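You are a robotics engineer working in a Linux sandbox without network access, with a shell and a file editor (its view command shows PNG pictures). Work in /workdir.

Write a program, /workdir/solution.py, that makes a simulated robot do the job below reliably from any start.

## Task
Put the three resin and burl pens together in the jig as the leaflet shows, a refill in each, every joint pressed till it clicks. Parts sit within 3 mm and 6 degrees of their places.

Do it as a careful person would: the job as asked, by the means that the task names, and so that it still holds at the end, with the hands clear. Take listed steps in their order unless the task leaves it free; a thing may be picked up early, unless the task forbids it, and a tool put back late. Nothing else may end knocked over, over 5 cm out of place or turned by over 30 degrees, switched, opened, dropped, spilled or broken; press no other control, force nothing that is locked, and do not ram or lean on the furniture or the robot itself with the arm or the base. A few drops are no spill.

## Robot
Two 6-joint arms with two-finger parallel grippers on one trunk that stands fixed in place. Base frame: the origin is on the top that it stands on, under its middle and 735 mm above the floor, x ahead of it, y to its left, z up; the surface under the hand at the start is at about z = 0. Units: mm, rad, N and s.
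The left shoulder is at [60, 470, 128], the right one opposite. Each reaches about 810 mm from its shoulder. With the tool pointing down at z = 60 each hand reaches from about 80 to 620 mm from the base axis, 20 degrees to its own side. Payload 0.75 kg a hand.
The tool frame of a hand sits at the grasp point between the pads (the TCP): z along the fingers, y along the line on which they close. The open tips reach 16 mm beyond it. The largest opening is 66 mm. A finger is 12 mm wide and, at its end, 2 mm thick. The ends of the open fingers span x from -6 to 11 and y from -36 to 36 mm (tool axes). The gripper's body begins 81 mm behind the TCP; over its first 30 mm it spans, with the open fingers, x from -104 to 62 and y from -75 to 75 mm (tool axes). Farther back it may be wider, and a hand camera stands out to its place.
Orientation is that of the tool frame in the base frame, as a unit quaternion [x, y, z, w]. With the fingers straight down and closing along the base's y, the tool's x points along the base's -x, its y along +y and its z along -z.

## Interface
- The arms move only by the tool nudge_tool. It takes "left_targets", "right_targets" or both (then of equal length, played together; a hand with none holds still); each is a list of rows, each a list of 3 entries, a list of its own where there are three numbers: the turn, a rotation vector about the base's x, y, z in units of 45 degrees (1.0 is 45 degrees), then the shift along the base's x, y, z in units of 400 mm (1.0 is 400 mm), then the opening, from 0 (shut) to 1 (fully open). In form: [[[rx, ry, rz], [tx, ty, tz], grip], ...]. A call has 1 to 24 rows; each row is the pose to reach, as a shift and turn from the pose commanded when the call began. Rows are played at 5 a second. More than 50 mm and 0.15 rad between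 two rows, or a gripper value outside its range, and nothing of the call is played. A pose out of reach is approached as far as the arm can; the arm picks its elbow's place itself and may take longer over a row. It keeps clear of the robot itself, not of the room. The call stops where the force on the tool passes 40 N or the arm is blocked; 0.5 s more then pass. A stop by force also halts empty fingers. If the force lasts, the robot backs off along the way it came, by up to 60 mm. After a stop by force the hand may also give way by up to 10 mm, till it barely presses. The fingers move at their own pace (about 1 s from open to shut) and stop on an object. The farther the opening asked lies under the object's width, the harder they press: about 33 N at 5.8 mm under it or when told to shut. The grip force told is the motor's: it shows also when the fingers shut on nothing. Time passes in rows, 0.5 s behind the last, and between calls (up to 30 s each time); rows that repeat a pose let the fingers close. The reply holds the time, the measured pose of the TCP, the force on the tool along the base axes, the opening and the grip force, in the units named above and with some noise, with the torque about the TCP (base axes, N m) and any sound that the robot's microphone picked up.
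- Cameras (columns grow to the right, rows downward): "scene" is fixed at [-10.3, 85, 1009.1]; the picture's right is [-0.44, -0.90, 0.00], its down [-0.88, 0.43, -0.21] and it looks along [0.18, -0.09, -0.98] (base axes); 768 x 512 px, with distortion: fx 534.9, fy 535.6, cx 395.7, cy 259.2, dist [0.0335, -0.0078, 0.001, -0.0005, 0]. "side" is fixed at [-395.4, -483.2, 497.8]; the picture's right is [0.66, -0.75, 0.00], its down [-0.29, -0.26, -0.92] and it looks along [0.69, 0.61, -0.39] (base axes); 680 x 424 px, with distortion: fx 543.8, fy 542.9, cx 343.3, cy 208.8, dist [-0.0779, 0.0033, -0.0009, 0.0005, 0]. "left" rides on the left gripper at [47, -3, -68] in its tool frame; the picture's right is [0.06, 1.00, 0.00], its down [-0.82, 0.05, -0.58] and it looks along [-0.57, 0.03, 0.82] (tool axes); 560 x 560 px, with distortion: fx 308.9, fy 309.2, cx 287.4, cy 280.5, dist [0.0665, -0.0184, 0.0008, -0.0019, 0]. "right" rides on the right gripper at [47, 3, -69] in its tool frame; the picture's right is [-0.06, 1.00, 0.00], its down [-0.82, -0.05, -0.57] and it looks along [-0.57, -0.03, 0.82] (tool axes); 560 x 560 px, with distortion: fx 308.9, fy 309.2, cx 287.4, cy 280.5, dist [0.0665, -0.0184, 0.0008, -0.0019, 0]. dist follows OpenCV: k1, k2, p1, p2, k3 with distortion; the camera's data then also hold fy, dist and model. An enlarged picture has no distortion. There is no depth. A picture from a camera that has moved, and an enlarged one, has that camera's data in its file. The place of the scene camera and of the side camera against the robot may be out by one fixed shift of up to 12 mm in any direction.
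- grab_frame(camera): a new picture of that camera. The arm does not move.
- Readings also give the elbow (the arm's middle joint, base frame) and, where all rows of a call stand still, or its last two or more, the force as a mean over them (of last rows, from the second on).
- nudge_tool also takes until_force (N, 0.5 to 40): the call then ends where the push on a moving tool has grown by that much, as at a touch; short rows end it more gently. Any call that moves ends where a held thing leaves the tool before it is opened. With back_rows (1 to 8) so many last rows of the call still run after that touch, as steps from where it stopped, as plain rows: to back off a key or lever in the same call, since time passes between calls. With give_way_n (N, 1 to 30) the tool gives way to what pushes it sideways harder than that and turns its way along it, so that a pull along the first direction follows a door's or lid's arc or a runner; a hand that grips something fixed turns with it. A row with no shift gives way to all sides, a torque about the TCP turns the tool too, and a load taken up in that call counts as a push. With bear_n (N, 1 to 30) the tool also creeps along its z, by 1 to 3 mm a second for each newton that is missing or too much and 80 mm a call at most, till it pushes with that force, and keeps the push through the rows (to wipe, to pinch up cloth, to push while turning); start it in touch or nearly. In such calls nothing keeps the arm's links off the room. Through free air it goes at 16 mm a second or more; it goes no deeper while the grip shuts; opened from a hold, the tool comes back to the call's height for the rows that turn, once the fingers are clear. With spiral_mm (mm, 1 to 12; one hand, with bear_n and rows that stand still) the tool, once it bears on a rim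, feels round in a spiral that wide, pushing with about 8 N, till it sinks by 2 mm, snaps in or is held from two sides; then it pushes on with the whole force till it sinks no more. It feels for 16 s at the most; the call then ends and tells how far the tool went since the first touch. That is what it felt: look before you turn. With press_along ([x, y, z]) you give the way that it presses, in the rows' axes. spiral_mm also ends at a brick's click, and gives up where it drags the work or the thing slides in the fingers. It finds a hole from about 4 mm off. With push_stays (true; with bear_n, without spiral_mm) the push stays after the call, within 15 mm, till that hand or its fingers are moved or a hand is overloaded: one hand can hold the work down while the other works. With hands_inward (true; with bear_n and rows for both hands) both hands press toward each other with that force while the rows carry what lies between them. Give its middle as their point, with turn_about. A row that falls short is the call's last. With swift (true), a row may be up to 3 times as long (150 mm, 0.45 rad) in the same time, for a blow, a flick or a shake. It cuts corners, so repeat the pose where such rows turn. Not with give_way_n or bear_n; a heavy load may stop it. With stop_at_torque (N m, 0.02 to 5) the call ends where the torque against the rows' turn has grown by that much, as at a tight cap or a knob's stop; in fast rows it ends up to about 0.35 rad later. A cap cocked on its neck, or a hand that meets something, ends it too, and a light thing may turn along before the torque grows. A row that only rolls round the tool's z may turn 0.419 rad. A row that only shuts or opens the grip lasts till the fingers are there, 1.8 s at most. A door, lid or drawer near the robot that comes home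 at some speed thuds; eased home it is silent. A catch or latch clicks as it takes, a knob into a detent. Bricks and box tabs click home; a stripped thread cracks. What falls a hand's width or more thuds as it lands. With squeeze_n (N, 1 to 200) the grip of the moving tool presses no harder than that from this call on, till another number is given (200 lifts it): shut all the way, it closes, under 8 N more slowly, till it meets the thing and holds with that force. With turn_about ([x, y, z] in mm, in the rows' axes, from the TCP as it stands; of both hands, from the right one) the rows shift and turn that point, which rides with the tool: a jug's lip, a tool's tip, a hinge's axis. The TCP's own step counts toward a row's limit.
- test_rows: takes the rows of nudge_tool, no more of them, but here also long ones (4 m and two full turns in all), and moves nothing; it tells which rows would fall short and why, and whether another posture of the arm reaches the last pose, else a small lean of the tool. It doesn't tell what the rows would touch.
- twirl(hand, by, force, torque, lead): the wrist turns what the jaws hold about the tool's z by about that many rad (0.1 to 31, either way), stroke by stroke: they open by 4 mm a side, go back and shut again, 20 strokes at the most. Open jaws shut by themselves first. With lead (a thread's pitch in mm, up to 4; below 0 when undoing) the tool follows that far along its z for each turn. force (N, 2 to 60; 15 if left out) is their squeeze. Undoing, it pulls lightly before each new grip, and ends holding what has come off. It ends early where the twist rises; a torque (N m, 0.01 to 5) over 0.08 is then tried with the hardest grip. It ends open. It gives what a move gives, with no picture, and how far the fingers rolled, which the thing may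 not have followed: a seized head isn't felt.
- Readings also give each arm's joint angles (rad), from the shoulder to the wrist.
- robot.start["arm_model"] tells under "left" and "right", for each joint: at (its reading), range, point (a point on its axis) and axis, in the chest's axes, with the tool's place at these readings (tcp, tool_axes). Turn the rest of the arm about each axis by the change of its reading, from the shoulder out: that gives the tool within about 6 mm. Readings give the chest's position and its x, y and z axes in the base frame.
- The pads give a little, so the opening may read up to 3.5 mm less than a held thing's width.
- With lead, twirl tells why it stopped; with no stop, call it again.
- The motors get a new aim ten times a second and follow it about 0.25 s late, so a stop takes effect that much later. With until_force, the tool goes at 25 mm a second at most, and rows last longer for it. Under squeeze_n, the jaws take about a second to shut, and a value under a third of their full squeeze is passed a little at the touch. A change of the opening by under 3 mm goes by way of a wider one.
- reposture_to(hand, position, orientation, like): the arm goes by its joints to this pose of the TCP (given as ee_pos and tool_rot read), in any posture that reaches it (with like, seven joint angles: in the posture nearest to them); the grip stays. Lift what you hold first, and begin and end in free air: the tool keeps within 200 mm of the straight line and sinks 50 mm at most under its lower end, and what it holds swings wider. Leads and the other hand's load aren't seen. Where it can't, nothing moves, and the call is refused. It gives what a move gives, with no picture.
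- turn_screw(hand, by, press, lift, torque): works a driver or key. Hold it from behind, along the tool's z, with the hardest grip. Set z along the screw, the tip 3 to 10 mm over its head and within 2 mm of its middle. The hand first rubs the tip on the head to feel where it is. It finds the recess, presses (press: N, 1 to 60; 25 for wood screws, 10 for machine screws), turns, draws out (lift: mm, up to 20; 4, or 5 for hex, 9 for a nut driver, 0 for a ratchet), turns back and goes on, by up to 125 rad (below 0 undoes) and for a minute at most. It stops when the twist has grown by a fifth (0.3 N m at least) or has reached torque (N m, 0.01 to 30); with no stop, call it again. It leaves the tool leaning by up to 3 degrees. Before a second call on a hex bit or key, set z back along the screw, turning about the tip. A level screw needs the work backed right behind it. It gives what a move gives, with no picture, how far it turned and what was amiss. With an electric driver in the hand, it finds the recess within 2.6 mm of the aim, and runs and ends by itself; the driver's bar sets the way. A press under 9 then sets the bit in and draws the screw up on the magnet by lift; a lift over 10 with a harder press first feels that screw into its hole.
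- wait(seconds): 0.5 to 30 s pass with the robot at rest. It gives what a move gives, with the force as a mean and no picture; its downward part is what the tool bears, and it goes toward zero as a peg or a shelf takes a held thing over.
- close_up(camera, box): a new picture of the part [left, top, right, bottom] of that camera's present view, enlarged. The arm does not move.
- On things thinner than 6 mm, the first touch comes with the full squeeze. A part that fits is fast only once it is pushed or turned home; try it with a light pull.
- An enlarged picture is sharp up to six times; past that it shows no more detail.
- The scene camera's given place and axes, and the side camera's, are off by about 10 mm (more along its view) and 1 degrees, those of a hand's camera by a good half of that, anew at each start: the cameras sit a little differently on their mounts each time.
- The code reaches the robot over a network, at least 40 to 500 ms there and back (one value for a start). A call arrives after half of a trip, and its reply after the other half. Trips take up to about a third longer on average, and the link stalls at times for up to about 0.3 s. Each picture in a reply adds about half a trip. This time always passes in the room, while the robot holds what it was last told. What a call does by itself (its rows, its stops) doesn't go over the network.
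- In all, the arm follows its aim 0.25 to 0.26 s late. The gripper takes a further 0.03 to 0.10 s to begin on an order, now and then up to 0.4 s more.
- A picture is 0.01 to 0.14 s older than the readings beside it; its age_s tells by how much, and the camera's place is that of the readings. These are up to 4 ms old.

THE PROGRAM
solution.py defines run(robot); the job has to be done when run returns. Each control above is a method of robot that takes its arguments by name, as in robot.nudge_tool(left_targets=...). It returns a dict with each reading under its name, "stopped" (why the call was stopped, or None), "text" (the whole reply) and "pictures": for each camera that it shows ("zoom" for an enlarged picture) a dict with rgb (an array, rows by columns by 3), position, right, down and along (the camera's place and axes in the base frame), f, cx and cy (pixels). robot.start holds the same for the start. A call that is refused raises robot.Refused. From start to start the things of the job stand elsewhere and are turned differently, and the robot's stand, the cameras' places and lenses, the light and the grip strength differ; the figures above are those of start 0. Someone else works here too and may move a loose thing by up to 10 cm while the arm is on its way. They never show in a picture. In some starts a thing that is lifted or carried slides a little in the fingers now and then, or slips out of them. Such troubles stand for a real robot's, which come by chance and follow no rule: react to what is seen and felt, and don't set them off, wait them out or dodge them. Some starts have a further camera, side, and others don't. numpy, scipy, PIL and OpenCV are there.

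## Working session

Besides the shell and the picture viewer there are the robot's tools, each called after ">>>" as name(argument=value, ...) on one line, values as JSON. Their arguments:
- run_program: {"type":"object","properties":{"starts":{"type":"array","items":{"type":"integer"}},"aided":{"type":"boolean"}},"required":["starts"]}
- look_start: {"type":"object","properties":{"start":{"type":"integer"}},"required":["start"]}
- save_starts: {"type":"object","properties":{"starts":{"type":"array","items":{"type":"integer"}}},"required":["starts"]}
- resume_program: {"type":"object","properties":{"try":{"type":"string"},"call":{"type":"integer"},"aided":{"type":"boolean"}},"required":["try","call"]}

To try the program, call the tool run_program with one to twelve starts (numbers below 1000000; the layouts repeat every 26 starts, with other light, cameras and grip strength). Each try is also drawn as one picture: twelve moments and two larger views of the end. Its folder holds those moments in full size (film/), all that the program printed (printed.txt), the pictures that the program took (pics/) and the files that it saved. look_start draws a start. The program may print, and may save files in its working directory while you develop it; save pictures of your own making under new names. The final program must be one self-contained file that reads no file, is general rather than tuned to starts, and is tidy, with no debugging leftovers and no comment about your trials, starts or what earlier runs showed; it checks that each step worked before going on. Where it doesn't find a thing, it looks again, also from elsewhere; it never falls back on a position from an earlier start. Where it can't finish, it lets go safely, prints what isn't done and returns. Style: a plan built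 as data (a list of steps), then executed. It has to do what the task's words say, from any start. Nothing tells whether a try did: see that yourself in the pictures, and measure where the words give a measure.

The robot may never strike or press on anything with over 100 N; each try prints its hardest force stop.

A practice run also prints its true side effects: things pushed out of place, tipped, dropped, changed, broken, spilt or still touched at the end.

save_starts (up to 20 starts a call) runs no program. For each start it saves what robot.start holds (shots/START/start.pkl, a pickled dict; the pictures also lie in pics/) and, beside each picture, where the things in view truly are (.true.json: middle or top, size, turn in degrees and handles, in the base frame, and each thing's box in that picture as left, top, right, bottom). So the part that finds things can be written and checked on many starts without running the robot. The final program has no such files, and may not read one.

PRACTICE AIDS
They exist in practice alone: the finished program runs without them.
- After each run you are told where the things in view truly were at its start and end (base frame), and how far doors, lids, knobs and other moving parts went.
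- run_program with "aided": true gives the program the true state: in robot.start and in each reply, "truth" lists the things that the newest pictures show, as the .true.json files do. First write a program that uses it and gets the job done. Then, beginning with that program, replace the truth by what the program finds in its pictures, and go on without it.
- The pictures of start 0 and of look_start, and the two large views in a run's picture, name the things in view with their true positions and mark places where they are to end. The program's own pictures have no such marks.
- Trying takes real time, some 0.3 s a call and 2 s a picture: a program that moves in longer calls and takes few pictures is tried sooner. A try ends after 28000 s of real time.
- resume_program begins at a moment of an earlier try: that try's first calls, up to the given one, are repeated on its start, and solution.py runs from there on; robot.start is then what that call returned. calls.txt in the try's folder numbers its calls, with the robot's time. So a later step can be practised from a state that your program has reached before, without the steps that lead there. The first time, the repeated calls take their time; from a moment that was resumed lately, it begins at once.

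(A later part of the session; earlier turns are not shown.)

```bash
cd /workdir && ls && wc -l src/*.py && cat src/a_geometry.py src/b_picture.py
```

```text
exp
pics
runs
shots
solution.py
src
src_old
start0
tools
view
  120 src/a_geometry.py
  205 src/b_picture.py
  137 src/c_board.py
  133 src/d_kinematics.py
   30 src/e_fingers.py
  119 src/f_shapes.py
  232 src/g_arm.py
  128 src/h_sight.py
  104 src/i_space.py
  293 src/j_bench.py
  137 src/k_plan.py
  164 src/l_work.py
   25 src/m_run.py
 1827 total
"""Assemble the three pens in the jig, as the leaflet shows.

All places are in the board's frame (mm): x away from the robot, y to its left, z up from the
table.  Every picture is matched against a model of the board, which tells where its camera truly
is and keeps each arm calibrated.  Parts are measured in the same way, as turned shapes.
"""
import math
from dataclasses import dataclass
from itertools import permutations, product

import cv2
import numpy as np
from scipy.spatial.transform import Rotation

# ------------------------------------------------------------------------------------ geometry

UP = np.array([0.0, 0.0, 1.0])


def turn(vector):
    return cv2.Rodrigues(np.asarray(vector, float))[0]


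def turn_vector(matrix):
    return Rotation.from_matrix(matrix).as_rotvec()


def unit(vectors):
    return vectors / (np.linalg.norm(vectors, axis=-1, keepdims=True) + 1e-12)


def pose(position=(0.0, 0.0, 0.0), rotation=None):
    matrix = np.eye(4)
    matrix[:3, 3] = position
    if rotation is not None:
        matrix[:3, :3] = rotation
    return matrix


def inverse(frame):
    return pose(-frame[:3, :3].T @ frame[:3, 3], frame[:3, :3].T)


def carry(frame, points):
    return np.asarray(points, float) @ frame[:3, :3].T + frame[:3, 3]


def stepped(frame, step):
    """The frame after a step (turn, shift) given in its own axes."""
    return frame @ pose(step[3:], turn(step[:3]))


def step_between(start, end):
    relative = inverse(start) @ end
    return np.r_[turn_vector(relative[:3, :3]), relative[:3, 3]]


def shifted(frame, shift):
    return pose(shift) @ frame


def blend(start, end, share):
    return stepped(start, step_between(start, end) * share)


def lean(frame):
    """Angle of the frame's z against the vertical, in degrees."""
    return math.degrees(math.acos(np.clip(frame[2, 2], -1, 1)))


def level(frame):
    """The frame put flat on the table."""
    return pose((*frame[:2, 3], 0), turn([0, 0, math.atan2(frame[1, 0], frame[0, 0])]))


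def frame_along(position, axis, heading=(1.0, 0.0, 0.0)):
    """A frame with z along the axis and x as near to the heading as it can be."""
    z = unit(np.asarray(axis, float))
    y = np.cross(z, heading)
    y = unit(y if np.linalg.norm(y) > 1e-3 else np.cross(z, [0.3, 0.5, 0.8]))
    return pose(position, np.column_stack([np.cross(y, z), y, z]))


def hand_pose(position, heading, tilt=0.0):
    """The tool pointing down, its camera behind it as seen along the heading (degrees).

    A tilt swings the fingers forward along the heading, so that the camera comes down.
    """
    rotation = turn([0, 0, math.radians(heading)]) @ turn([0, -math.radians(tilt), 0])
    return pose(position, rotation @ np.diag([-1.0, 1.0, -1.0]))


def rolled(frame, degrees):
    """The frame turned about its own z."""
    return frame @ pose(rotation=turn(UP * math.radians(degrees)))


def advanced(frame, distance):
    """The frame moved along its own z."""
    return frame @ pose(UP * distance)


def heading_of(tool):
    """The way (degrees) that the hand's camera looks, as seen from above."""
    ahead = tool[:3, :3] @ (-1, 0, 0.6)
    return math.degrees(math.atan2(ahead[1], ahead[0]))


def spread(turn_deg, shift_mm, pivot=(0.0, 0.0, 0.0), axes=np.eye(3)):
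    """Information matrix of a pose known to these standard deviations.

    They hold for turns about the pivot, and along the axes; both are given in the pose's own frame.
    """
    sigma = np.r_[np.radians(np.broadcast_to(turn_deg, 3)), np.broadcast_to(shift_mm, 3)]
    at_pivot = np.eye(6)
    at_pivot[3:, :3] = np.cross(np.eye(3), pivot)
    scaled = np.kron(np.eye(2), axes.T) @ at_pivot / sigma[:, None]
    return scaled.T @ scaled


# ------------------------------------------------------------------------------------ pictures

class Picture:
    """A camera picture with its lens.  `told` is the reported camera pose, `pose` the true one."""

    def __init__(self, data):
        self.rgb = np.asarray(data["rgb"])
        self.smooth = cv2.GaussianBlur(self.rgb.astype(np.float32), (0, 0), 0.7)
        self.size = np.array(self.rgb.shape[1::-1])
        self.focal = np.array([data["f"], data.get("fy", data["f"])], float)
        self.centre = np.array([data["cx"], data["cy"]], float)
        self.distortion = np.array(data.get("dist", np.zeros(5)), float)
        axes = np.column_stack([data["right"], data["down"], data["along"]])
        self.told = pose(data["position"], Rotation.from_matrix(axes).as_matrix())
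        self.pose = self.told.copy()
        self.hidden = np.zeros(self.rgb.shape[:2], np.uint8)
        self.edge_maps = {}

    def pixels(self, points):
        """Pixels of points given in the camera's own frame."""
        depth = np.maximum(points[..., 2], 1.0)
        x, y = points[..., 0] / depth, points[..., 1] / depth
        k1, k2, p1, p2, _ = self.distortion
        r2 = np.minimum(x * x + y * y, 2.2)
        gain = 1 + k1 * r2 + k2 * r2 * r2
        bent = np.stack([x * gain + 2 * p1 * x * y + p2 * (r2 + 2 * x * x),
                         y * gain + 2 * p2 * x * y + p1 * (r2 + 2 * y * y)], -1)
        return bent * self.focal + self.centre

    def project(self, points):
        return self.pixels(carry(inverse(self.pose), points))

    def rays(self, pixels):
        lens = np.array([[self.focal[0], 0, self.centre[0]], [0, self.focal[1], self.centre[1]],
                         [0, 0, 1]])
        flat = cv2.undistortPoints(np.asarray(pixels, float).reshape(-1, 1, 2), lens,
                                   self.distortion).reshape(-1, 2)
        return unit(np.column_stack([flat, np.ones(len(flat))])) @ self.pose[:3, :3].T

    def on_level(self, pixels, height):
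        rays, eye = self.rays(pixels), self.pose[:3, 3]
        return eye + rays * ((height - eye[2]) / np.minimum(rays[:, 2:], -1e-3))

    def shows(self, pixels, border=3):
        inside = np.all((pixels > border) & (pixels < self.size - 1 - border), axis=-1)
        column, row = np.moveaxis(np.where(inside[..., None], pixels, 0).astype(int), -1, 0)
        return inside & (self.hidden[row, column] == 0)

    def sample(self, pixels, image=None):
        grid = np.asarray(pixels, np.float32)
        rows = grid.reshape(-1, grid.shape[-2], 2)
        values = cv2.remap(self.smooth if image is None else image, rows, None, cv2.INTER_LINEAR,
                           borderMode=cv2.BORDER_REPLICATE)
        return values.reshape(*grid.shape[:-1], -1)

    def patch(self, pixels, margin=0):
        """A mask of the convex hull of these pixels."""
        hull = cv2.convexHull(np.clip(pixels, -1e4, 1e4).astype(np.int32))
        mask = cv2.fillConvexPoly(np.zeros_like(self.hidden), hull, 1)
        return cv2.polylines(mask, [hull], True, 1, max(1, int(2 * margin)))

    def hide(self, pixels, margin=3):
        self.hidden |= self.patch(pixels, margin)

    def edges(self, shrink):
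        """How much of an edge there is, from 0 to 1, across each of eight directions."""
        if shrink not in self.edge_maps:
            rows, columns = self.size[::-1] // shrink
            small = cv2.resize(self.smooth[:rows * shrink, :columns * shrink], (columns, rows),
                               interpolation=cv2.INTER_AREA)
            dx, dy = (cv2.Sobel(np.log(small + 10), -1, *order) for order in ((1, 0), (0, 1)))
            change = [np.linalg.norm(dx * math.cos(angle) + dy * math.sin(angle), axis=-1)
                      for angle in np.arange(8) * math.pi / 8]
            self.edge_maps[shrink] = [
                cv2.GaussianBlur(np.clip((change[i] - 0.8 * change[i - 4]) / 0.6, 0, 1), (0, 0), 0.8)
                for i in range(8)]
        return self.edge_maps[shrink]


@dataclass
class Outline:
    """Points on a model's visible edges, in the model's frame.

    Seen from the camera, the body lies to the left of the tangent.  `contrast` weighs the colour
    channels so that the sum rises into the body; all zeros stand for any change of colour.
    """
    points: np.ndarray
    tangents: np.ndarray
    contrast: np.ndarray


@dataclass
class Match:
    pose: np.ndarray          # of the model, in the camera's frame
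    information: np.ndarray   # what the picture alone tells about a step of that pose
    found: int                # edge points that fit
    expected: int             # edge points that should show

    @property
    def share(self):
        return self.found / max(self.expected, 1)


def edge_profiles(picture, model_pose, outline, reach):
    """Edge strength across each shown outline point: points, pixels, normals, offsets, strength."""
    seen = carry(model_pose, outline.points)
    pixels = picture.pixels(seen)
    keep = picture.shows(pixels) & (seen[:, 2] > 15)
    points, pixels, contrast = outline.points[keep], pixels[keep], outline.contrast[keep]
    along = unit(picture.pixels(carry(model_pose, points + 0.05 * outline.tangents[keep])) - pixels)
    across = np.column_stack([along[:, 1], -along[:, 0]])
    offsets = np.arange(-reach - 1.0, reach + 1.01, 0.5)
    if not len(points):
        return points, pixels, across, offsets[1:-1], np.zeros((0, len(offsets) - 2))
    line = pixels[:, None] + across[:, None] * offsets[:, None]
    colour = sum(picture.sample(line + side * along[:, None]) for side in (-1.5, 0, 1.5)) / 3
    change = (colour[:, 2:] - colour[:, :-2]) / (colour.mean(1, keepdims=True) + 8)
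    strength = np.where(contrast.any(1)[:, None], np.einsum("nsc,nc->ns", change, contrast),
                        np.sqrt((change ** 2).mean(2)))
    return points, pixels, across, offsets[1:-1], strength


def pose_slopes(picture, model_pose, points, across):
    """How far each point moves across its edge, in pixels, for a step of the model's pose."""
    here = picture.pixels(carry(model_pose, points))
    sizes = np.array([1e-4] * 3 + [1e-2] * 3)
    moved = [picture.pixels(carry(stepped(model_pose, step), points)) for step in np.diag(sizes)]
    return np.column_stack([((there - here) * across).sum(1) for there in moved]) / sizes


def match_edges(picture, outline_for, guess, trust, reaches, start=None, noise=0.5, worth=200):
    """Fit a model's pose in the camera's frame to the picture's edges.

    `trust` is the information matrix of the guess, `reaches` the search widths (pixels) from
    coarse to fine, and `outline_for(eye)` gives the edges visible from a point of the model's frame.
    All edge points together count as `worth` independent ones at the most.
    """
    current = guess if start is None else start
    result = Match(current, np.zeros((6, 6)), 0, 0)
    for reach in reaches:
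        outline = outline_for(inverse(current)[:3, 3])
        points, pixels, across, offsets, strength = edge_profiles(picture, current, outline, reach)
        rows = np.arange(len(points))
        favoured = np.minimum(strength, 0.12 + 0.25 * strength) * np.exp(-0.7 * (offsets / reach) ** 2)
        peaks = (strength[:, 1:-1] >= strength[:, :-2]) & (strength[:, 1:-1] >= strength[:, 2:])
        best = (favoured[:, 1:-1] * peaks).argmax(1) + 1
        before, peak, after = (strength[rows, best + side] for side in (-1, 0, 1))
        sharp = (peak > 0.025) & (peak >= before) & (peak >= after)
        if sharp.sum() < 8:
            return Match(current, np.zeros((6, 6)), 0, len(points))
        offset = offsets[best] + 0.25 * (before - after) / np.minimum(before - 2 * peak + after, -1e-6)
        targets = (pixels + across * offset[:, None])[sharp]
        points, across = points[sharp], across[sharp]
        width = max(noise, reach / 6)
        for _ in range(4):
            misses = ((targets - picture.pixels(carry(current, points))) * across).sum(1)
            slopes = pose_slopes(picture, current, points, across)
            weights = min(0.25, worth / len(points)) / (width ** 2 + misses ** 2)
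            information = slopes.T @ (slopes * weights[:, None])
            pull = slopes.T @ (weights * misses) - trust @ step_between(guess, current)
            current = stepped(current, np.linalg.solve(information + trust, pull))
        result = Match(current, information, int((np.abs(misses) < 1.6 * width).sum()), len(rows))
    return result


def slide(picture, outline_for, guess, trust):
    """Slide a model's outline over the picture: its best score, and the pose in the camera's frame."""
    outline = outline_for(inverse(guess)[:3, 3])
    pixels = picture.pixels(carry(guess, outline.points))
    shown = picture.shows(pixels)
    if shown.sum() < 12:
        return 0.0, guess
    points, pixels = outline.points[shown], pixels[shown]
    along = picture.pixels(carry(guess, points + 0.05 * outline.tangents[shown])) - pixels
    directions = np.round(np.arctan2(-along[:, 0], along[:, 1]) * 8 / math.pi).astype(int) % 8
    middle = points.mean(0)
    slopes = pose_slopes(picture, guess, np.array([middle, middle]), np.eye(2))
    gain = np.linalg.solve(trust, slopes.T)
    wander = slopes @ gain
    shrink = max(1, round(0.4 * picture.focal[0] / carry(guess, middle)[2]))
    span = int(np.clip(3 * math.sqrt(wander.diagonal().max()) / shrink, 2, 120))
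    maps = [np.pad(edges, span + 1, constant_values=0.15) for edges in picture.edges(shrink)]
    score = sum(maps[direction][row + 1:row + 2 * span + 2, column + 1:column + 2 * span + 2]
                for direction, (column, row) in zip(directions, (pixels // shrink).astype(int)))
    shifts = np.stack(np.meshgrid(*[np.arange(-span, span + 1) * shrink] * 2), -1).reshape(-1, 2)
    score = score.ravel() / len(points) - 0.008 * (shifts @ np.linalg.inv(wander) * shifts).sum(1)
    return score.max(), stepped(guess, gain @ np.linalg.solve(wander, shifts[score.argmax()]))


def locate(picture, outline_for, guess, trust, starts=None, worth=15):
    """Fit a model near a guess.  The poses, also that of the match, are in the board's frame."""
    def seen(frame):
        return inverse(picture.pose) @ frame

    scale = picture.focal[0] / max(seen(guess)[2, 3], 60)
    noise = max(0.5, 0.08 * scale)
    reaches = [max(noise * 4, scale * reach) for reach in (2.0, 1.2, 0.7, 0.4, 0.3)]
    slid = sorted((slide(picture, outline_for, seen(start), trust) for start in starts or [guess]),
                  key=lambda scored: -scored[0])
    match = max((match_edges(picture, outline_for, seen(guess), trust, reaches, start, noise, worth)
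                 for _, start in slid[:3]), key=lambda match: match.found)
    match.pose = picture.pose @ match.pose
    return match
```

```bash
cd /workdir && cat src/c_board.py src/d_kinematics.py src/e_fingers.py
```

```text
# ------------------------------------------------------------------------------------ the board

BOARD_TOP, JIG_TOP, HOLE_FLOOR = 18.0, 52.0, 28.0
HOLE_X, DOT_X, STATION_Y = -19.0, -43.0, (62.0, 0.0, -62.0)
RACK_X, RACK_Y = 73.0, (160.0, 212.0, 264.0)

WOODEN, GREY, DARKER, WHITE, LIGHTER = ((1, 0, -1), (-1, 0, 1), (-0.33, -0.34, -0.33), (0, 0, 1),
                                        (0.33, 0.34, 0.33))
PAINTED = (0.0, 0.0, 0.0)

# Lower corner, upper corner, and how the block stands out from what lies round it.
BOARD = ((-109.8, -319.5, 0.0), (138.9, 319.5, BOARD_TOP), WOODEN)
RACKS = (((-87.0, 140.0, BOARD_TOP), (-59.0, 284.0, 41.2), DARKER),
         ((59.0, 140.0, BOARD_TOP), (87.0, 284.0, 29.0), DARKER),
         ((59.0, -284.0, BOARD_TOP), (87.0, -140.0, 51.8), DARKER))
JIG = (((-69.5, -104.6, BOARD_TOP), (19.4, 104.6, 25.9), GREY),
       ((-55.0, -95.0, 26.0), (5.0, 95.0, JIG_TOP), WOODEN))
LABELS = [((x - 7.05, y - 50.05, BOARD_TOP), (x + 7.05, y + 50.05, BOARD_TOP + 0.4), WHITE)
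          for x in (-98.0, -25.0, 48.0) for y in (-212.0, 212.0)]
MARKS = [((x, y, z), radius, contrast) for y in STATION_Y
         for x, z, radius, contrast in ((HOLE_X, JIG_TOP, 6.75, DARKER),
                                        (DOT_X, JIG_TOP + 0.3, 5.85, PAINTED))]


class Blocks:
    """The edges of blocks and of round marks on them.  Called with an eye, it gives their outline."""

    def __init__(self, blocks, marks=(), screens=(), gap=3.0):
        self.screens, self.rows = [*blocks, *screens], []
        sides = [(0, -1, 0), (1, 0, 0), (0, 1, 0), (-1, 0, 0)]
        for low, high, contrast in blocks:
            height = high[2] - low[2]
            ring = [(low[0], low[1]), (high[0], low[1]), (high[0], high[1]), (low[0], high[1])]
            for i, (a, b) in enumerate(zip(ring, ring[1:] + ring[:1])):
                self.line((*a, high[2]), (*b, high[2]), UP, sides[i] if height > 1 else -UP, contrast, gap)
                if height > 1:
                    self.line((*b, low[2]), (*a, low[2]), -UP, sides[i], contrast, gap)
                if height > 10:
                    self.line((*a, high[2]), (*a, low[2]), sides[i], sides[i - 1], contrast, gap)
        for middle, radius, contrast in marks:
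            for angle in np.arange(16) * math.pi / 8:
                out = np.array([math.cos(angle), math.sin(angle), 0])
                self.rows.append((middle + radius * out, np.cross(UP, out), UP, -UP, contrast))
        self.columns = [np.array(column, float) for column in zip(*self.rows)]

    def line(self, a, b, left, right, contrast, gap):
        """Add an edge with the normals of the faces to its left and to its right."""
        a, b = np.array(a, float), np.array(b, float)
        count = int(np.clip(np.linalg.norm(b - a) / gap, 3, 16 + np.linalg.norm(b - a) / gap / 6))
        self.rows.extend((a + (b - a) * (i + 0.5) / count, unit(b - a), left, right, contrast)
                         for i in range(count))

    def __call__(self, eye):
        points, tangents, left, right, contrast = self.columns
        toward = unit(eye - points)
        facing_left, facing_right = (left * toward).sum(1), (right * toward).sum(1)
        rim = ((facing_left > 0) != (facing_right > 0)) & (np.maximum(facing_left, facing_right) > 0.15)
        crease = (facing_left > 0.15) & (facing_right > 0.15) & (left[:, 2] > 0.5)
        keep = (rim | crease) & ~behind(self.screens, points, eye)
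        tangents = tangents * np.where(facing_left > 0, 1, -1)[:, None]
        contrast = np.where(crease[:, None], LIGHTER, contrast)
        return Outline(points[keep], tangents[keep], contrast[keep])


def behind(blocks, points, eye):
    """Which points the blocks hide from the eye."""
    toward = unit(eye - points) + 1e-9
    hidden = np.zeros(len(points), bool)
    for low, high, _ in blocks:
        if high[2] - low[2] > 1:
            a, b = (np.add(low, 0.3) - points) / toward, (np.subtract(high, 0.3) - points) / toward
            enter, leave = np.minimum(a, b).max(1), np.maximum(a, b).min(1)
            hidden |= (enter < leave) & (leave > 1)
    return hidden


board_outline = Blocks([BOARD, *RACKS, *LABELS], screens=JIG)
jig_outline = Blocks(JIG, MARKS)

# The leaflet leans on an easel.  Its frame has z off the sheet, x up it from the middle of its foot.
LEAFLET_SHEET, LEAFLET_SLOPE = ((6.0, -210.0, -0.1), (303.0, 210.0, 0.0), LIGHTER), 60.0
LEAFLET_PLAN = ((17.0, -181.0, -0.1), (85.5, -22.0, 0.0), DARKER)
leaflet_outline = Blocks([LEAFLET_SHEET, LEAFLET_PLAN, ((28.0, -173.5, -0.1), (74.0, -29.5, 0.0), WOODEN)])


def search_board(picture, guess, trust, swing):
    """Match the board from many directions of view, up to `swing` rad off the guess."""
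    def best_of(starts, reaches, count):
        matches = [match_edges(picture, board_outline, guess, trust, reaches, start) for start in starts]
        return sorted(matches, key=lambda match: -match.found)[:count]

    angles = np.linspace(-swing, swing, 2 * max(1, round(swing * picture.focal[0] / 11)) + 1)
    rough = best_of([pose(rotation=turn([a, b, 0])) @ guess for a in angles for b in angles], (10, 6), 4)
    fine = best_of([match.pose for match in rough], (6, 4, 3, 2), 1)[0]
    return best_of([fine.pose @ pose((0, along, 0)) for along in range(-60, 61, 6)], (6, 4, 3, 2), 1)[0]


def peaks(score, count, apart):
    """(value, row, column) of the highest peaks of a map, at least `apart` cells from each other."""
    score, found = score.astype(np.float32), []
    for _ in range(count):
        _, value, _, (column, row) = cv2.minMaxLoc(score)
        found.append((value, row, column))
        cv2.circle(score, (column, row), apart, -1e9, -1)
    return found


def find_board(picture):
    """Pose of the board in the base frame, or None.  Sets the picture's pose in the board's frame."""
    cell = 4.0
    x, y = np.meshgrid(np.arange(-200, 1000, cell), np.arange(-900, 900, cell), indexing="ij")
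    picture.pose = picture.told
    pixels = picture.project(np.stack([x, y, np.full_like(x, BOARD_TOP)], -1))
    colour = picture.sample(pixels)
    warmth, shown = colour[..., 0] - colour[..., 2], picture.shows(pixels)
    plan = (np.clip(warmth - np.median(warmth[shown]), -5, 40) * shown).astype(np.float32)
    u, v = np.meshgrid(*[np.arange(-360, 361, cell)] * 2, indexing="ij")
    candidates = []
    for yaw in np.radians(np.arange(-60, 61, 3)):
        bx, by = u * math.cos(yaw) + v * math.sin(yaw), v * math.cos(yaw) - u * math.sin(yaw)
        wood, rim = ((bx > BOARD[0][0] - margin) & (bx < BOARD[1][0] + margin)
                     & (np.abs(by) < BOARD[1][1] + margin) for margin in (0, 24))
        template = (wood / wood.sum() - (rim & ~wood) / (rim & ~wood).sum()).astype(np.float32)
        candidates += [(score, pose((x[i, j], y[i, j], 0), turn([0, 0, yaw])))
                       for score, i, j in peaks(cv2.filter2D(plan, -1, template), 3, 6)]
    candidates.sort(key=lambda candidate: -candidate[0])
    guesses = [inverse(picture.told) @ board @ pose((along, across, 0)) for _, board in candidates[:4]
               for along in (-20, 0, 20) for across in (-50, -25, 0, 25, 50)]
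    best = max((match_edges(picture, board_outline, guess, spread((1, 1, 5), 20), (12, 8, 5, 3, 2, 2))
                for guess in guesses), key=lambda match: match.found)
    note("board", best.found, best.expected)  # DEV
    if best.share < 0.4 or best.found < 120:
        return None
    picture.pose = inverse(best.pose)
    return level(picture.told @ best.pose)


# ------------------------------------------------------------------------------------ the arms

MOVING_JOINTS = [0, 1, 3, 4, 5, 6]


class Linkage:
    """An arm with a spherical wrist.  At zero angles it points straight up."""

    def __init__(self, model, chest):
        at, points, axes, limits = (np.array(model[key], float)[MOVING_JOINTS]
                                    for key in ("at", "point", "axis", "range"))
        undone, upright_points, upright_axes = np.eye(4), [], []
        for angle, point, axis in zip(at, points, unit(axes)):
            upright_points.append(carry(undone, point))
            upright_axes.append(undone[:3, :3] @ axis)
            undone = undone @ pose(point) @ pose(rotation=turn(-angle * axis)) @ pose(-point)
        self.signs = np.sign(np.sum(upright_axes, axis=1))
        self.limits = np.sort(limits * self.signs[:, None], axis=1)
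        self.shoulder = upright_points[1] + np.round(chest)
        self.upper = upright_points[2] - upright_points[1]
        self.fore = upright_points[4][2] - upright_points[2][2]
        self.hand = carry(undone, model["tcp"])[2] - upright_points[4][2]

    def frames(self, q):
        """The frame of each link, and last that of the tool, in the base frame."""
        offsets = (self.shoulder, (0, 0, 0), (self.upper[0], 0, self.upper[2]), (0, 0, self.fore),
                   (0, 0, 0), (0, 0, self.hand))
        frame, frames = np.eye(4), []
        for i, (angle, offset) in enumerate(zip(q, offsets)):
            c, s = math.cos(angle), math.sin(angle)
            about_z = i in (0, 3, 5)
            frame = frame @ pose(offset, [[c, -s, 0], [s, c, 0], [0, 0, 1]] if about_z
                                 else [[c, 0, s], [0, 1, 0], [-s, 0, c]])
            frames.append(frame)
        return frames

    def tool(self, q):
        return self.frames(q)[-1]

    def angles(self, tool):
        """Joint angles for a tool pose, elbow up, or None if it lies too far."""
        wrist = tool[:3, 3] - self.hand * tool[:3, 2] - self.shoulder
        upper, bend = math.hypot(self.upper[0], self.upper[2]), math.atan2(self.upper[0], self.upper[2])
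        span = np.linalg.norm(wrist)
        cosine = (span ** 2 - upper ** 2 - self.fore ** 2) / (2 * upper * self.fore)
        if abs(cosine) > 0.9995:
            return None
        elbow = math.acos(cosine)
        swing = math.atan2(wrist[1], wrist[0])
        lift = (math.atan2(math.hypot(wrist[0], wrist[1]), wrist[2]) - bend
                - math.atan2(self.fore * math.sin(elbow), upper + self.fore * cosine))
        rest = turn([0, -(lift + elbow + bend), 0]) @ turn([0, 0, -swing]) @ tool[:3, :3]
        return np.array([swing, lift, elbow + bend, math.atan2(rest[1, 2], rest[0, 2]),
                         math.acos(np.clip(rest[2, 2], -1, 1)), math.atan2(rest[2, 1], -rest[2, 0])])

    def slack(self, q):
        """How far (rad) the angles stay from the joints' ends and from stretched postures."""
        if q is None:
            return -1.0
        stretched = q[2] - math.atan2(self.upper[0], self.upper[2]) - 0.15
        return min((q - self.limits[:, 0]).min(), (self.limits[:, 1] - q).min(), stretched,
                   q[4] - 0.25)

    def leverage(self, q):
        """Gravity's moment about each joint, in units of the hand's weight times a metre."""
        frames = self.frames(q)
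        elbow, wrist, tip = (frames[i][:3, 3] for i in (2, 3, 5))
        masses = ((0.6 * elbow + 0.4 * self.shoulder, 0.9, 1), ((elbow + wrist) / 2, 0.8, 2),
                  ((wrist + tip) / 2, 1.0, 5))
        moments = np.zeros(6)
        for i, frame in enumerate(frames):
            axis = frame[:3, 2 if i in (0, 3, 5) else 1]
            for place, weight, last_joint in masses:
                if i <= last_joint:
                    arm = place - frame[:3, 3]
                    moments[i] += weight * (arm[0] * axis[1] - arm[1] * axis[0]) / 1000
        return moments


class Calibration:
    """Kalman estimate of where an arm's tool and camera truly are, given its motor angles."""

    JOINTS, SAG, MOUNT, BASE = slice(0, 6), slice(6, 12), slice(12, 18), slice(18, 24)
    SIGMA = np.r_[[0.04] * 6, [0.015] * 6, [0.012] * 3, [5.0] * 3, 0.002, 0.002, 0.02, 20.0, 20.0, 2.0]
    STEPS = SIGMA * 1e-3

    def __init__(self, linkage, base, mount):
        self.linkage, self.base, self.told_mount = linkage, base, mount
        self.state = np.zeros(24)
        self.covariance = np.diag(self.SIGMA ** 2)

    def mount(self, state=None):
        return stepped(self.told_mount, (self.state if state is None else state)[self.MOUNT])

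    def origin(self, state=None):
        return stepped(self.base, (self.state if state is None else state)[self.BASE])

    def errors(self, q, state):
        return state[self.JOINTS] + state[self.SAG] * self.linkage.leverage(q)

    def tool(self, q, state=None):
        state = self.state if state is None else state
        return self.origin(state) @ self.linkage.tool(q + self.errors(q, state))

    def camera(self, q, state=None):
        return self.tool(q, state) @ self.mount(state)

    def angles(self, tool):
        """The motor angles that truly put the tool there, or None."""
        q = self.linkage.angles(inverse(self.origin()) @ tool)
        return None if q is None else q - self.errors(q, self.state)

    def travelled(self, angles):
        """Let the estimate age as the joints turn."""
        self.covariance[self.JOINTS, self.JOINTS] += np.diag(2e-8 + 3e-6 * np.abs(angles))

    def predict(self, model):
        """A pose that depends on the state, its slopes, and the information matrix of it."""
        now = model(self.state)
        slopes = np.column_stack([step_between(now, model(self.state + step))
                                  for step in np.diag(self.STEPS)]) / self.STEPS
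        floor = np.linalg.inv(spread(0.03, 0.05))
        return now, slopes, np.linalg.inv(slopes @ self.covariance @ slopes.T + floor)

    def correct(self, model, match):
        """Take in a match that began from `predict(model)`."""
        now, slopes, trust = self.predict(model)
        gain = self.covariance @ slopes.T @ trust
        self.state = self.state + gain @ step_between(now, match.pose)
        narrowed = np.linalg.inv(trust) - np.linalg.inv(trust + match.information)
        self.covariance = self.covariance - gain @ narrowed @ gain.T


TIP_Z, TIP_X = 16.0, (-1.4, 8.6)


def finger_corners(opening):
    """One finger's outline as the hand's camera sees it, from its outer side round to its inner."""
    front, back = (np.array([x, opening / 2, TIP_Z]) for x in TIP_X[::-1])
    outer = front + (0, 1.6, 0)
    return np.array([outer + 30 * np.array([0.2, 0.432, -1]), outer, front, back,
                     back + 45 * np.array([-0.355, 0.097, -1])])


def finger_outline(opening):
    corners, points, tangents = finger_corners(opening), [], []
    for side in (1, -1):
        for a, b, count in zip(corners, corners[1:], (20, 3, 10, 25)):
            for share in np.arange(1, count + 1) / (count + 1):
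                points.append((a + (b - a) * share) * (1, side, 1))
                tangents.append(unit(b - a) * (side, 1, side))
    return Outline(np.array(points), np.array(tangents), np.tile(DARKER, (len(points), 1)))


def hide_fingers(picture, mount, opening):
    corners = finger_corners(opening)
    solid = np.vstack([corners, corners[1] + 60 * np.array([0.2, 0.432, -1]),
                       corners[3] + 75 * np.array([-0.355, 0.097, -1]),
                       corners[3] + 75 * np.array([-0.355, 0.4, -1])])
    for side in (1, -1):
        picture.hide(picture.pixels(carry(inverse(mount), solid * (1, side, 1))), picture.focal[0] / 130)
```

```bash
cd /workdir && cat src/f_shapes.py src/g_arm.py
```

```text
# ------------------------------------------------------------------------------------ the parts

class Shape:
    """A turned part: (height, radius) from its lower end to its upper, the bores of its ends, and
    the block of a clip."""

    def __init__(self, profile, bores=(0.0, 0.0), clip=None):
        self.profile, self.bores, self.clip = np.array(profile, float), bores, clip
        self.length, self.radius = self.profile[-1, 0], self.profile[:, 1].max()

    def radius_at(self, heights):
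        return np.interp(heights, *self.profile.T, left=0, right=0)

    def covers(self, points, eye):
        """Which points the part hides from the eye; both are given in the part's frame."""
        steps = np.r_[0.5, 1, 2, 3:40:1.5, 40:160:4]
        path = points[:, None] + unit(eye - points)[:, None] * steps[:, None]
        return (np.hypot(path[..., 0], path[..., 1]) < self.radius_at(path[..., 2]) - 0.25).any(1)

    def surface(self, low=-99.0, high=999.0):
        """Points on the part's surface between two heights."""
        heights = np.linspace(max(low, 0), min(high, self.length), 9)
        angles = np.linspace(0, 2 * math.pi, 12, endpoint=False)
        return np.array([(radius * math.cos(angle), radius * math.sin(angle), height)
                         for height, radius in zip(heights, self.radius_at(heights)) for angle in angles])

    def outline(self, eye, floor=-99.0, gap=1.5):
        """The edges that show from the eye, where all below a height is hidden."""
        ring = np.vstack([(0, 0), self.profile, (self.length, 0)])
        run = np.diff(ring, axis=0)
        normals = unit(np.column_stack([run[:, 0], -run[:, 1]]))
        far, bearing = math.hypot(eye[0], eye[1]) + 1e-6, math.atan2(eye[1], eye[0])
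        pieces = []

        def add(angles, z, r, along, keep, contrast=PAINTED):
            c, s, zero = np.cos(angles), np.sin(angles), np.zeros_like(angles)
            tangents = np.column_stack([along[0] * c - along[1] * s, along[0] * s + along[1] * c,
                                        along[2] + zero])
            points = np.column_stack([r * c, r * s, z + zero])
            pieces.append((points[keep], tangents[keep], np.tile(contrast, (keep.sum(), 1))))

        for (z, r), (dz, dr) in zip(ring, run):
            cosine = (r + dr / dz * (eye[2] - z)) / far if dz > 1.2 else 2.0
            if abs(cosine) < 0.98:
                shares = np.arange(0.5, max(1, round(dz / gap))) / max(1, round(dz / gap))
                for side in (1, -1):
                    add(np.full(len(shares), bearing + side * math.acos(cosine)), z + dz * shares,
                        r + dr * shares, side * unit(np.array([dr, 0, dz])), shares > 0)
        for (z, r), below, above in zip(self.profile, normals, normals[1:]):
            if below[0] * above[1] - below[1] * above[0] > 0.3:
                angles = np.linspace(0, 2 * math.pi, round(6 * r / gap) + 6, endpoint=False)
                facing = [n[0] * (far * np.cos(angles - bearing) - r) + n[1] * (eye[2] - z) > 0
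                          for n in (below, above)]
                add(angles, z, r, (0, 1, 0), facing[0] | facing[1])
        for z, bore, side in ((0.0, self.bores[0], -1), (self.length, self.bores[1], 1)):
            if bore and side * (eye[2] - z) > 0.15 * far:
                angles = np.linspace(0, 2 * math.pi, 24, endpoint=False)
                add(angles, z, bore, (0, side, 0), angles >= 0, DARKER)
        if self.clip:
            clip = Blocks([self.clip], gap=gap)(eye)
            pieces.append((clip.points, clip.tangents, 0 * clip.contrast))
        points, tangents, contrast = (np.vstack(column) for column in zip(*pieces))
        shown = (~self.covers(points, eye) & ~behind([self.clip] if self.clip else [], points, eye)
                 & ((points[:, 2] > floor) | (np.hypot(*points[:, :2].T) > self.radius + 1)))
        return Outline(points[shown], tangents[shown], contrast[shown])


@dataclass(frozen=True)
class Kind:
    name: str
    shape: Shape
    seat: float           # height of its lower end in the finished pen
    entry: float          # how far it slides in, or on
    pinches: tuple        # heights at which it may be held, the best first
    clicks: bool = True
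    resin: tuple = None   # the heights between which it is resin
    rack: tuple = None    # x, sign of y, and z of its places on the board, and how deep it sits there


NIB = Kind("nib", Shape([(0, 1.9), (12, 6.0), (16, 6.45), (28, 6.5), (28.01, 7.0), (34, 7.0),
                         (34.01, 4.15), (41.2, 4.15), (42, 3.6)], (0, 3.0)),
           HOLE_FLOOR, 24, (32.5,), clicks=False, rack=(-RACK_X, 1, 20.0, 21.2))
LONG = Kind("long barrel", Shape([(0, 6.95), (10, 7.4), (20, 7.75), (38, 8.1), (58, 7.85)], (4.35, 4.35)),
            62, 8, (42, 34, 51, 24, 14), resin=(0, 43))
BAND = Kind("band", Shape([(0, 3.6), (0.7, 4.15), (8, 4.15), (8.01, 8.25), (19, 8.25), (19.01, 4.15),
                           (32.3, 4.15), (33, 3.6)], (3.0, 3.0)),
            112, 8, (15,), rack=(RACK_X, 1, 21.0, 8.0))
REFILL = Kind("refill", Shape([(0, 0.5), (6, 2.5), (98, 2.5)]),
              62, 83, (91,), clicks=False, rack=(RACK_X, -1, 22.0, 30.0))
SHORT = Kind("short barrel", Shape([(0, 7.8), (12, 7.95), (26, 7.6), (42, 6.95)], (4.35, 4.35)),
             131, 14, (27, 35, 18, 10), resin=(10, 42))
CAP = Kind("clip cap", Shape([(0, 3.6), (0.7, 4.15), (8, 4.15), (8.01, 7.15), (17, 7.15), (20.3, 5.8),
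                              (21.5, 3.4), (22, 0.1)], clip=((-10.4, -2.25, -23), (-8.8, 2.25, 12.6), PAINTED)),
           165, 8, (14.5,), rack=(-RACK_X, -1, 47.0, 8.0))


@dataclass(eq=False)
class Part:
    kind: Kind
    colour: str
    pose: np.ndarray = None    # z along its axis, from its lower end; None while it is missing
    racked: bool = False
    fitted: bool = False

    def __str__(self):
        return f"{self.colour} {self.kind.name}"

    @property
    def lying(self):
        return lean(self.pose) > 45

    @property
    def middle(self):
        return carry(self.pose, (0, 0, self.kind.shape.length / 2))

    def surface(self):
        return carry(self.pose, self.kind.shape.surface())


# ------------------------------------------------------------------------------------ moving

class Trouble(Exception):
    """Something did not go as planned; the step may be tried again."""


STIFFNESS = np.array([43.0, 265.0, 227.0, 78.0, 45.0, 10.4])   # of the joints, N m per rad
FRICTION = np.array([4.5, 10.0, 5.5, 2.5, 3.0, 4.5]) * 1e-3    # how far they trail, rad
NIMBLE = np.array([1.0, 0.6, 1.0, 3.0, 3.0, 0.0]) * 1e-3       # their shares in a fine correction
WIDEST = 66.0
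PINCH = np.array([3.3, 0.0, 12.0])   # the point of the tool that is put on a part's axis


class Servo:
    """Learns how far each soft joint's command has to lead: for gravity, always, and for friction."""

    def __init__(self):
        self.gains = np.column_stack([-5 / STIFFNESS, np.zeros(6), FRICTION])
        self.covariance = np.array([np.diag(np.square([2 / stiffness, 0.002, 0.3 * friction]))
                                    for stiffness, friction in zip(STIFFNESS, FRICTION)])

    def lead(self, leverage, direction):
        return (self.gains * np.column_stack([leverage, np.ones(6), direction])).sum(1)

    def learn(self, leverage, direction, trailed, joints):
        for j in joints:
            terms, covariance = np.array([leverage[j], 1, direction[j]]), self.covariance[j]
            covariance[1, 1] += 0.0007 ** 2
            gain = covariance @ terms / (terms @ covariance @ terms + 0.002 ** 2)
            self.gains[j] += gain * np.clip(trailed[j] - terms @ self.gains[j], -0.012, 0.012)
            covariance -= np.outer(gain, terms @ covariance)


class Arm:
    """One arm with its hand and camera.  Poses are true ones, in the board's frame."""

    def __init__(self, robot, side):
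        self.robot, self.side = robot, side
        self.linkage = Linkage(robot.start["arm_model"][side], robot.start["chest position"])
        self.servo = Servo()
        self.command = None      # the commanded joint angles, while they are known
        self.opening = WIDEST    # the commanded opening
        self.clicked = False
        self.calibrated = False
        self.read(robot.start)
        self.lens = Picture(robot.start["pictures"][side])
        mount = inverse(self.linkage.tool(self.q)) @ self.lens.told
        self.calibration = Calibration(self.linkage, pose(), mount)
        self.calibrate_mount(self.lens)

    @property
    def tool(self):
        return self.calibration.tool(self.q)

    @property
    def camera(self):
        return self.calibration.camera(self.q)

    def angles(self, tool):
        """Joint angles for a pose, or None where the arm can't take it."""
        q = self.calibration.angles(tool)
        return q if self.linkage.slack(q) > 0 else None

    def read(self, reply):
        self.joints = list(reply[f"{self.side}_joint angles"])
        rough = self.linkage.tool(np.array(self.joints)[MOVING_JOINTS] * self.linkage.signs)
        self.q = self.linkage.angles(pose(reply[f"{self.side}_ee_pos"], rough[:3, :3]))
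        self.width = reply[f"{self.side}_width"]

    def lead(self, q, direction=np.zeros(6)):
        return self.servo.lead(self.linkage.leverage(q), direction)

    def anchor(self):
        """Command the pose that the arm is in, so that later shifts start from a known command."""
        if self.command is None:
            command = self.q + self.lead(self.q)
            tool = self.linkage.tool(command)
            self.read(self.robot.reposture_to(
                hand=self.side, position=tool[:3, 3].tolist(), like=self.joints,
                orientation=Rotation.from_matrix(tool[:3, :3]).as_quat().tolist()))
            self.command = command

    def play(self, commands):
        self.anchor()
        for first in range(0, len(commands), 24):
            batch, before, start = commands[first:first + 24], self.q, self.linkage.tool(self.command)
            rows = [[(turn_vector(tool[:3, :3] @ start[:3, :3].T) / (math.pi / 4)).tolist(),
                     ((tool - start)[:3, 3] / 400).tolist(), self.opening / WIDEST]
                    for tool in map(self.linkage.tool, batch)]
            reply = self.robot.nudge_tool(**{f"{self.side}_targets": rows})
            self.read(reply)
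            note("play", self, reply, batch)  # DEV
            self.calibration.travelled(self.q - before)
            self.clicked |= any(sound in reply["text"] for sound in ("snap", "click"))
            self.command = batch[-1]
            if reply["stopped"] or "now the measured" in reply["text"]:
                self.command = None
                raise Trouble(f"the {self.side} arm stopped short ({reply['stopped']})")

    def follow(self, path, free=True):
        """Go along joint angles, leading each joint by what gravity and friction take from it."""
        points, commands = [self.q, *path], []
        for k, q in enumerate(path):
            ahead = points[min(k + 4, len(path))] - points[max(0, min(k, len(path) - 8))]
            direction = np.clip(ahead / 0.002, -1, 1)
            commands.append(q + self.lead(q, direction))
        self.play(commands + commands[-1:] * 2 + [path[-1] + self.lead(path[-1])])
        if free:
            moved = (np.abs(direction) == 1) & ((self.q - points[0]) * direction > 0.004)
            self.servo.learn(self.linkage.leverage(self.q), direction, commands[-1] - self.q,
                             np.flatnonzero(moved))

    def between(self, start, end, eased=False):
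        """Joint angles from start to end, close enough together to be played as rows."""
        count = 4 if eased else 1
        while True:
            shares = np.linspace(0, 1, count + 1)
            path = start + np.outer((1 - np.cos(math.pi * shares)) / 2 if eased else shares, end - start)
            tools = [self.linkage.tool(q) for q in path]
            steps = np.array([step_between(a, b) for a, b in zip(tools, tools[1:])])
            excess = max(np.linalg.norm(steps[:, 3:], axis=1).max() / 38,
                         np.linalg.norm(steps[:, :3], axis=1).max() / 0.12)
            if excess <= 1:
                return list(path[1:])
            count = math.ceil(count * excess)

    def line(self, goal, pace=3.0, free=True):
        """Move the tool straight to a pose, by `pace` mm a row."""
        start = self.tool
        step = step_between(start, goal)
        count = math.ceil(max(np.linalg.norm(step[3:]), 200 * np.linalg.norm(step[:3]), 3 * pace) / pace)
        path = [self.calibration.angles(blend(start, goal, k / count)) for k in range(1, count + 1)]
        if any(q is None for q in path) or np.abs(np.diff([self.q, *path], axis=0)).max() > 0.3:
            raise Trouble(f"the {self.side} arm can't go straight there")
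        self.follow(path, free)

    def slopes(self, q, point):
        """How a point of the tool moves with each joint, in mm per rad."""
        frames = self.linkage.frames(q)
        place = carry(frames[-1], point)
        return self.calibration.origin()[:3, :3] @ np.column_stack(
            [np.cross(frame[:3, 2 if i in (0, 3, 5) else 1], place - frame[:3, 3])
             for i, frame in enumerate(frames)])

    def settle(self, goal, point=PINCH, within=0.6):
        """Bring a point of the tool to where the goal has it, by the joints that stick least."""
        weights = np.array([1, 1, 0.5])
        for _ in range(5):
            miss = carry(goal, point) - carry(self.tool, point)
            note("settle", miss)  # DEV
            if np.linalg.norm(miss * weights) < within:
                break
            if np.linalg.norm(miss) > 2.5:
                self.line(goal, 1.0)
                continue
            slopes = weights[:, None] * self.slopes(self.q, point) * NIMBLE
            step = NIMBLE * (slopes.T @ np.linalg.solve(slopes @ slopes.T + 0.03 * np.eye(3), miss * weights))
            direction = np.sign(step) * (np.abs(step) > 0.0005)
            commands = [self.q + share * (step + self.lead(self.q, direction) - self.lead(self.q))
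                        + self.lead(self.q) for share in (0.5, 0.8, 1, 1, 1)]
            self.play(commands + [self.q + step + self.lead(self.q)])

    def bear(self, goal, point, force, extra=0.0):
        """Push with a force (N, a vector) at a point of the tool, which is to stay at the goal.

        Returns by how much the joints miss the goal; `extra` is added to their commands.
        """
        q = self.calibration.angles(goal)
        if q is None:
            raise Trouble(f"the {self.side} arm can't press there")
        twist = force @ self.slopes(q, point) / 1000 / STIFFNESS
        command = q + self.lead(q, np.clip(twist / 0.004, -1, 1)) + twist + extra
        self.anchor()
        self.play(self.between(self.command, (self.command + command) / 2)
                  + self.between((self.command + command) / 2, command))
        return q - self.q

    def grip(self, opening):
        self.opening = opening
        self.anchor()
        self.play([self.command] * 2)

    def picture(self, box=None):
        reply = (self.robot.grab_frame(camera=self.side) if box is None
                 else self.robot.close_up(camera=self.side, box=[float(edge) for edge in box]))
        picture = Picture(reply["pictures"][self.side if box is None else "zoom"])
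        self.q = self.linkage.angles(picture.told @ inverse(self.calibration.told_mount))
        picture.pose = self.camera
        hide_fingers(picture, self.calibration.mount(), self.width)
        note("picture", self, picture, box)  # DEV
        return picture

    def close_up(self, points):
        """An enlarged picture of these points."""
        pixels = self.lens.pixels(carry(inverse(self.camera), points))
        low, high = np.clip([pixels.min(0), pixels.max(0)], 0, self.lens.size)
        half = np.clip((high - low).max() / 2 + 12, self.lens.size.min() / 12, self.lens.size.min() / 2 - 1)
        middle = np.clip((low + high) / 2, half, self.lens.size - 1 - half)
        return self.picture([*(middle - half), *(middle + half)])

    def calibrate_mount(self, picture):
        """Learn how the camera sits on the hand from where it sees the fingers."""
        def fingers(state):
            return inverse(self.calibration.mount(state))

        outline = finger_outline(self.width)
        guess, _, trust = self.calibration.predict(fingers)
        matches = [match_edges(picture, lambda eye: outline, guess, trust, (20, 12, 6, 3, 2),
                               shifted(guess, (x, y, z)))
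                   for x in (-4, 4) for y in (-4, 4) for z in (-10, 0, 10)]
        note("fingers", self.side, max(m.share for m in matches))  # DEV
        self.calibration.correct(fingers, max(matches, key=lambda match: match.found))

    def look(self):
        """A picture by which the arm is calibrated against the board."""
        def board(state):
            return inverse(self.calibration.camera(self.q, state))

        picture = self.picture()
        guess, _, trust = self.calibration.predict(board)
        match = match_edges(picture, board_outline, guess, trust, (10, 6, 4, 3, 2))
        if not self.calibrated or match.share < 0.7:
            match = search_board(picture, guess, trust, 0.05 if self.calibrated else 0.16)
        before = self.tool  # DEV
        if match.share > 0.3 and match.found > (30 if self.calibrated else 80):
            self.calibration.correct(board, match)
            self.calibrated = True
            picture.pose = self.camera
        note("look", self, picture, match, step_between(before, self.tool))  # DEV
        return picture
```

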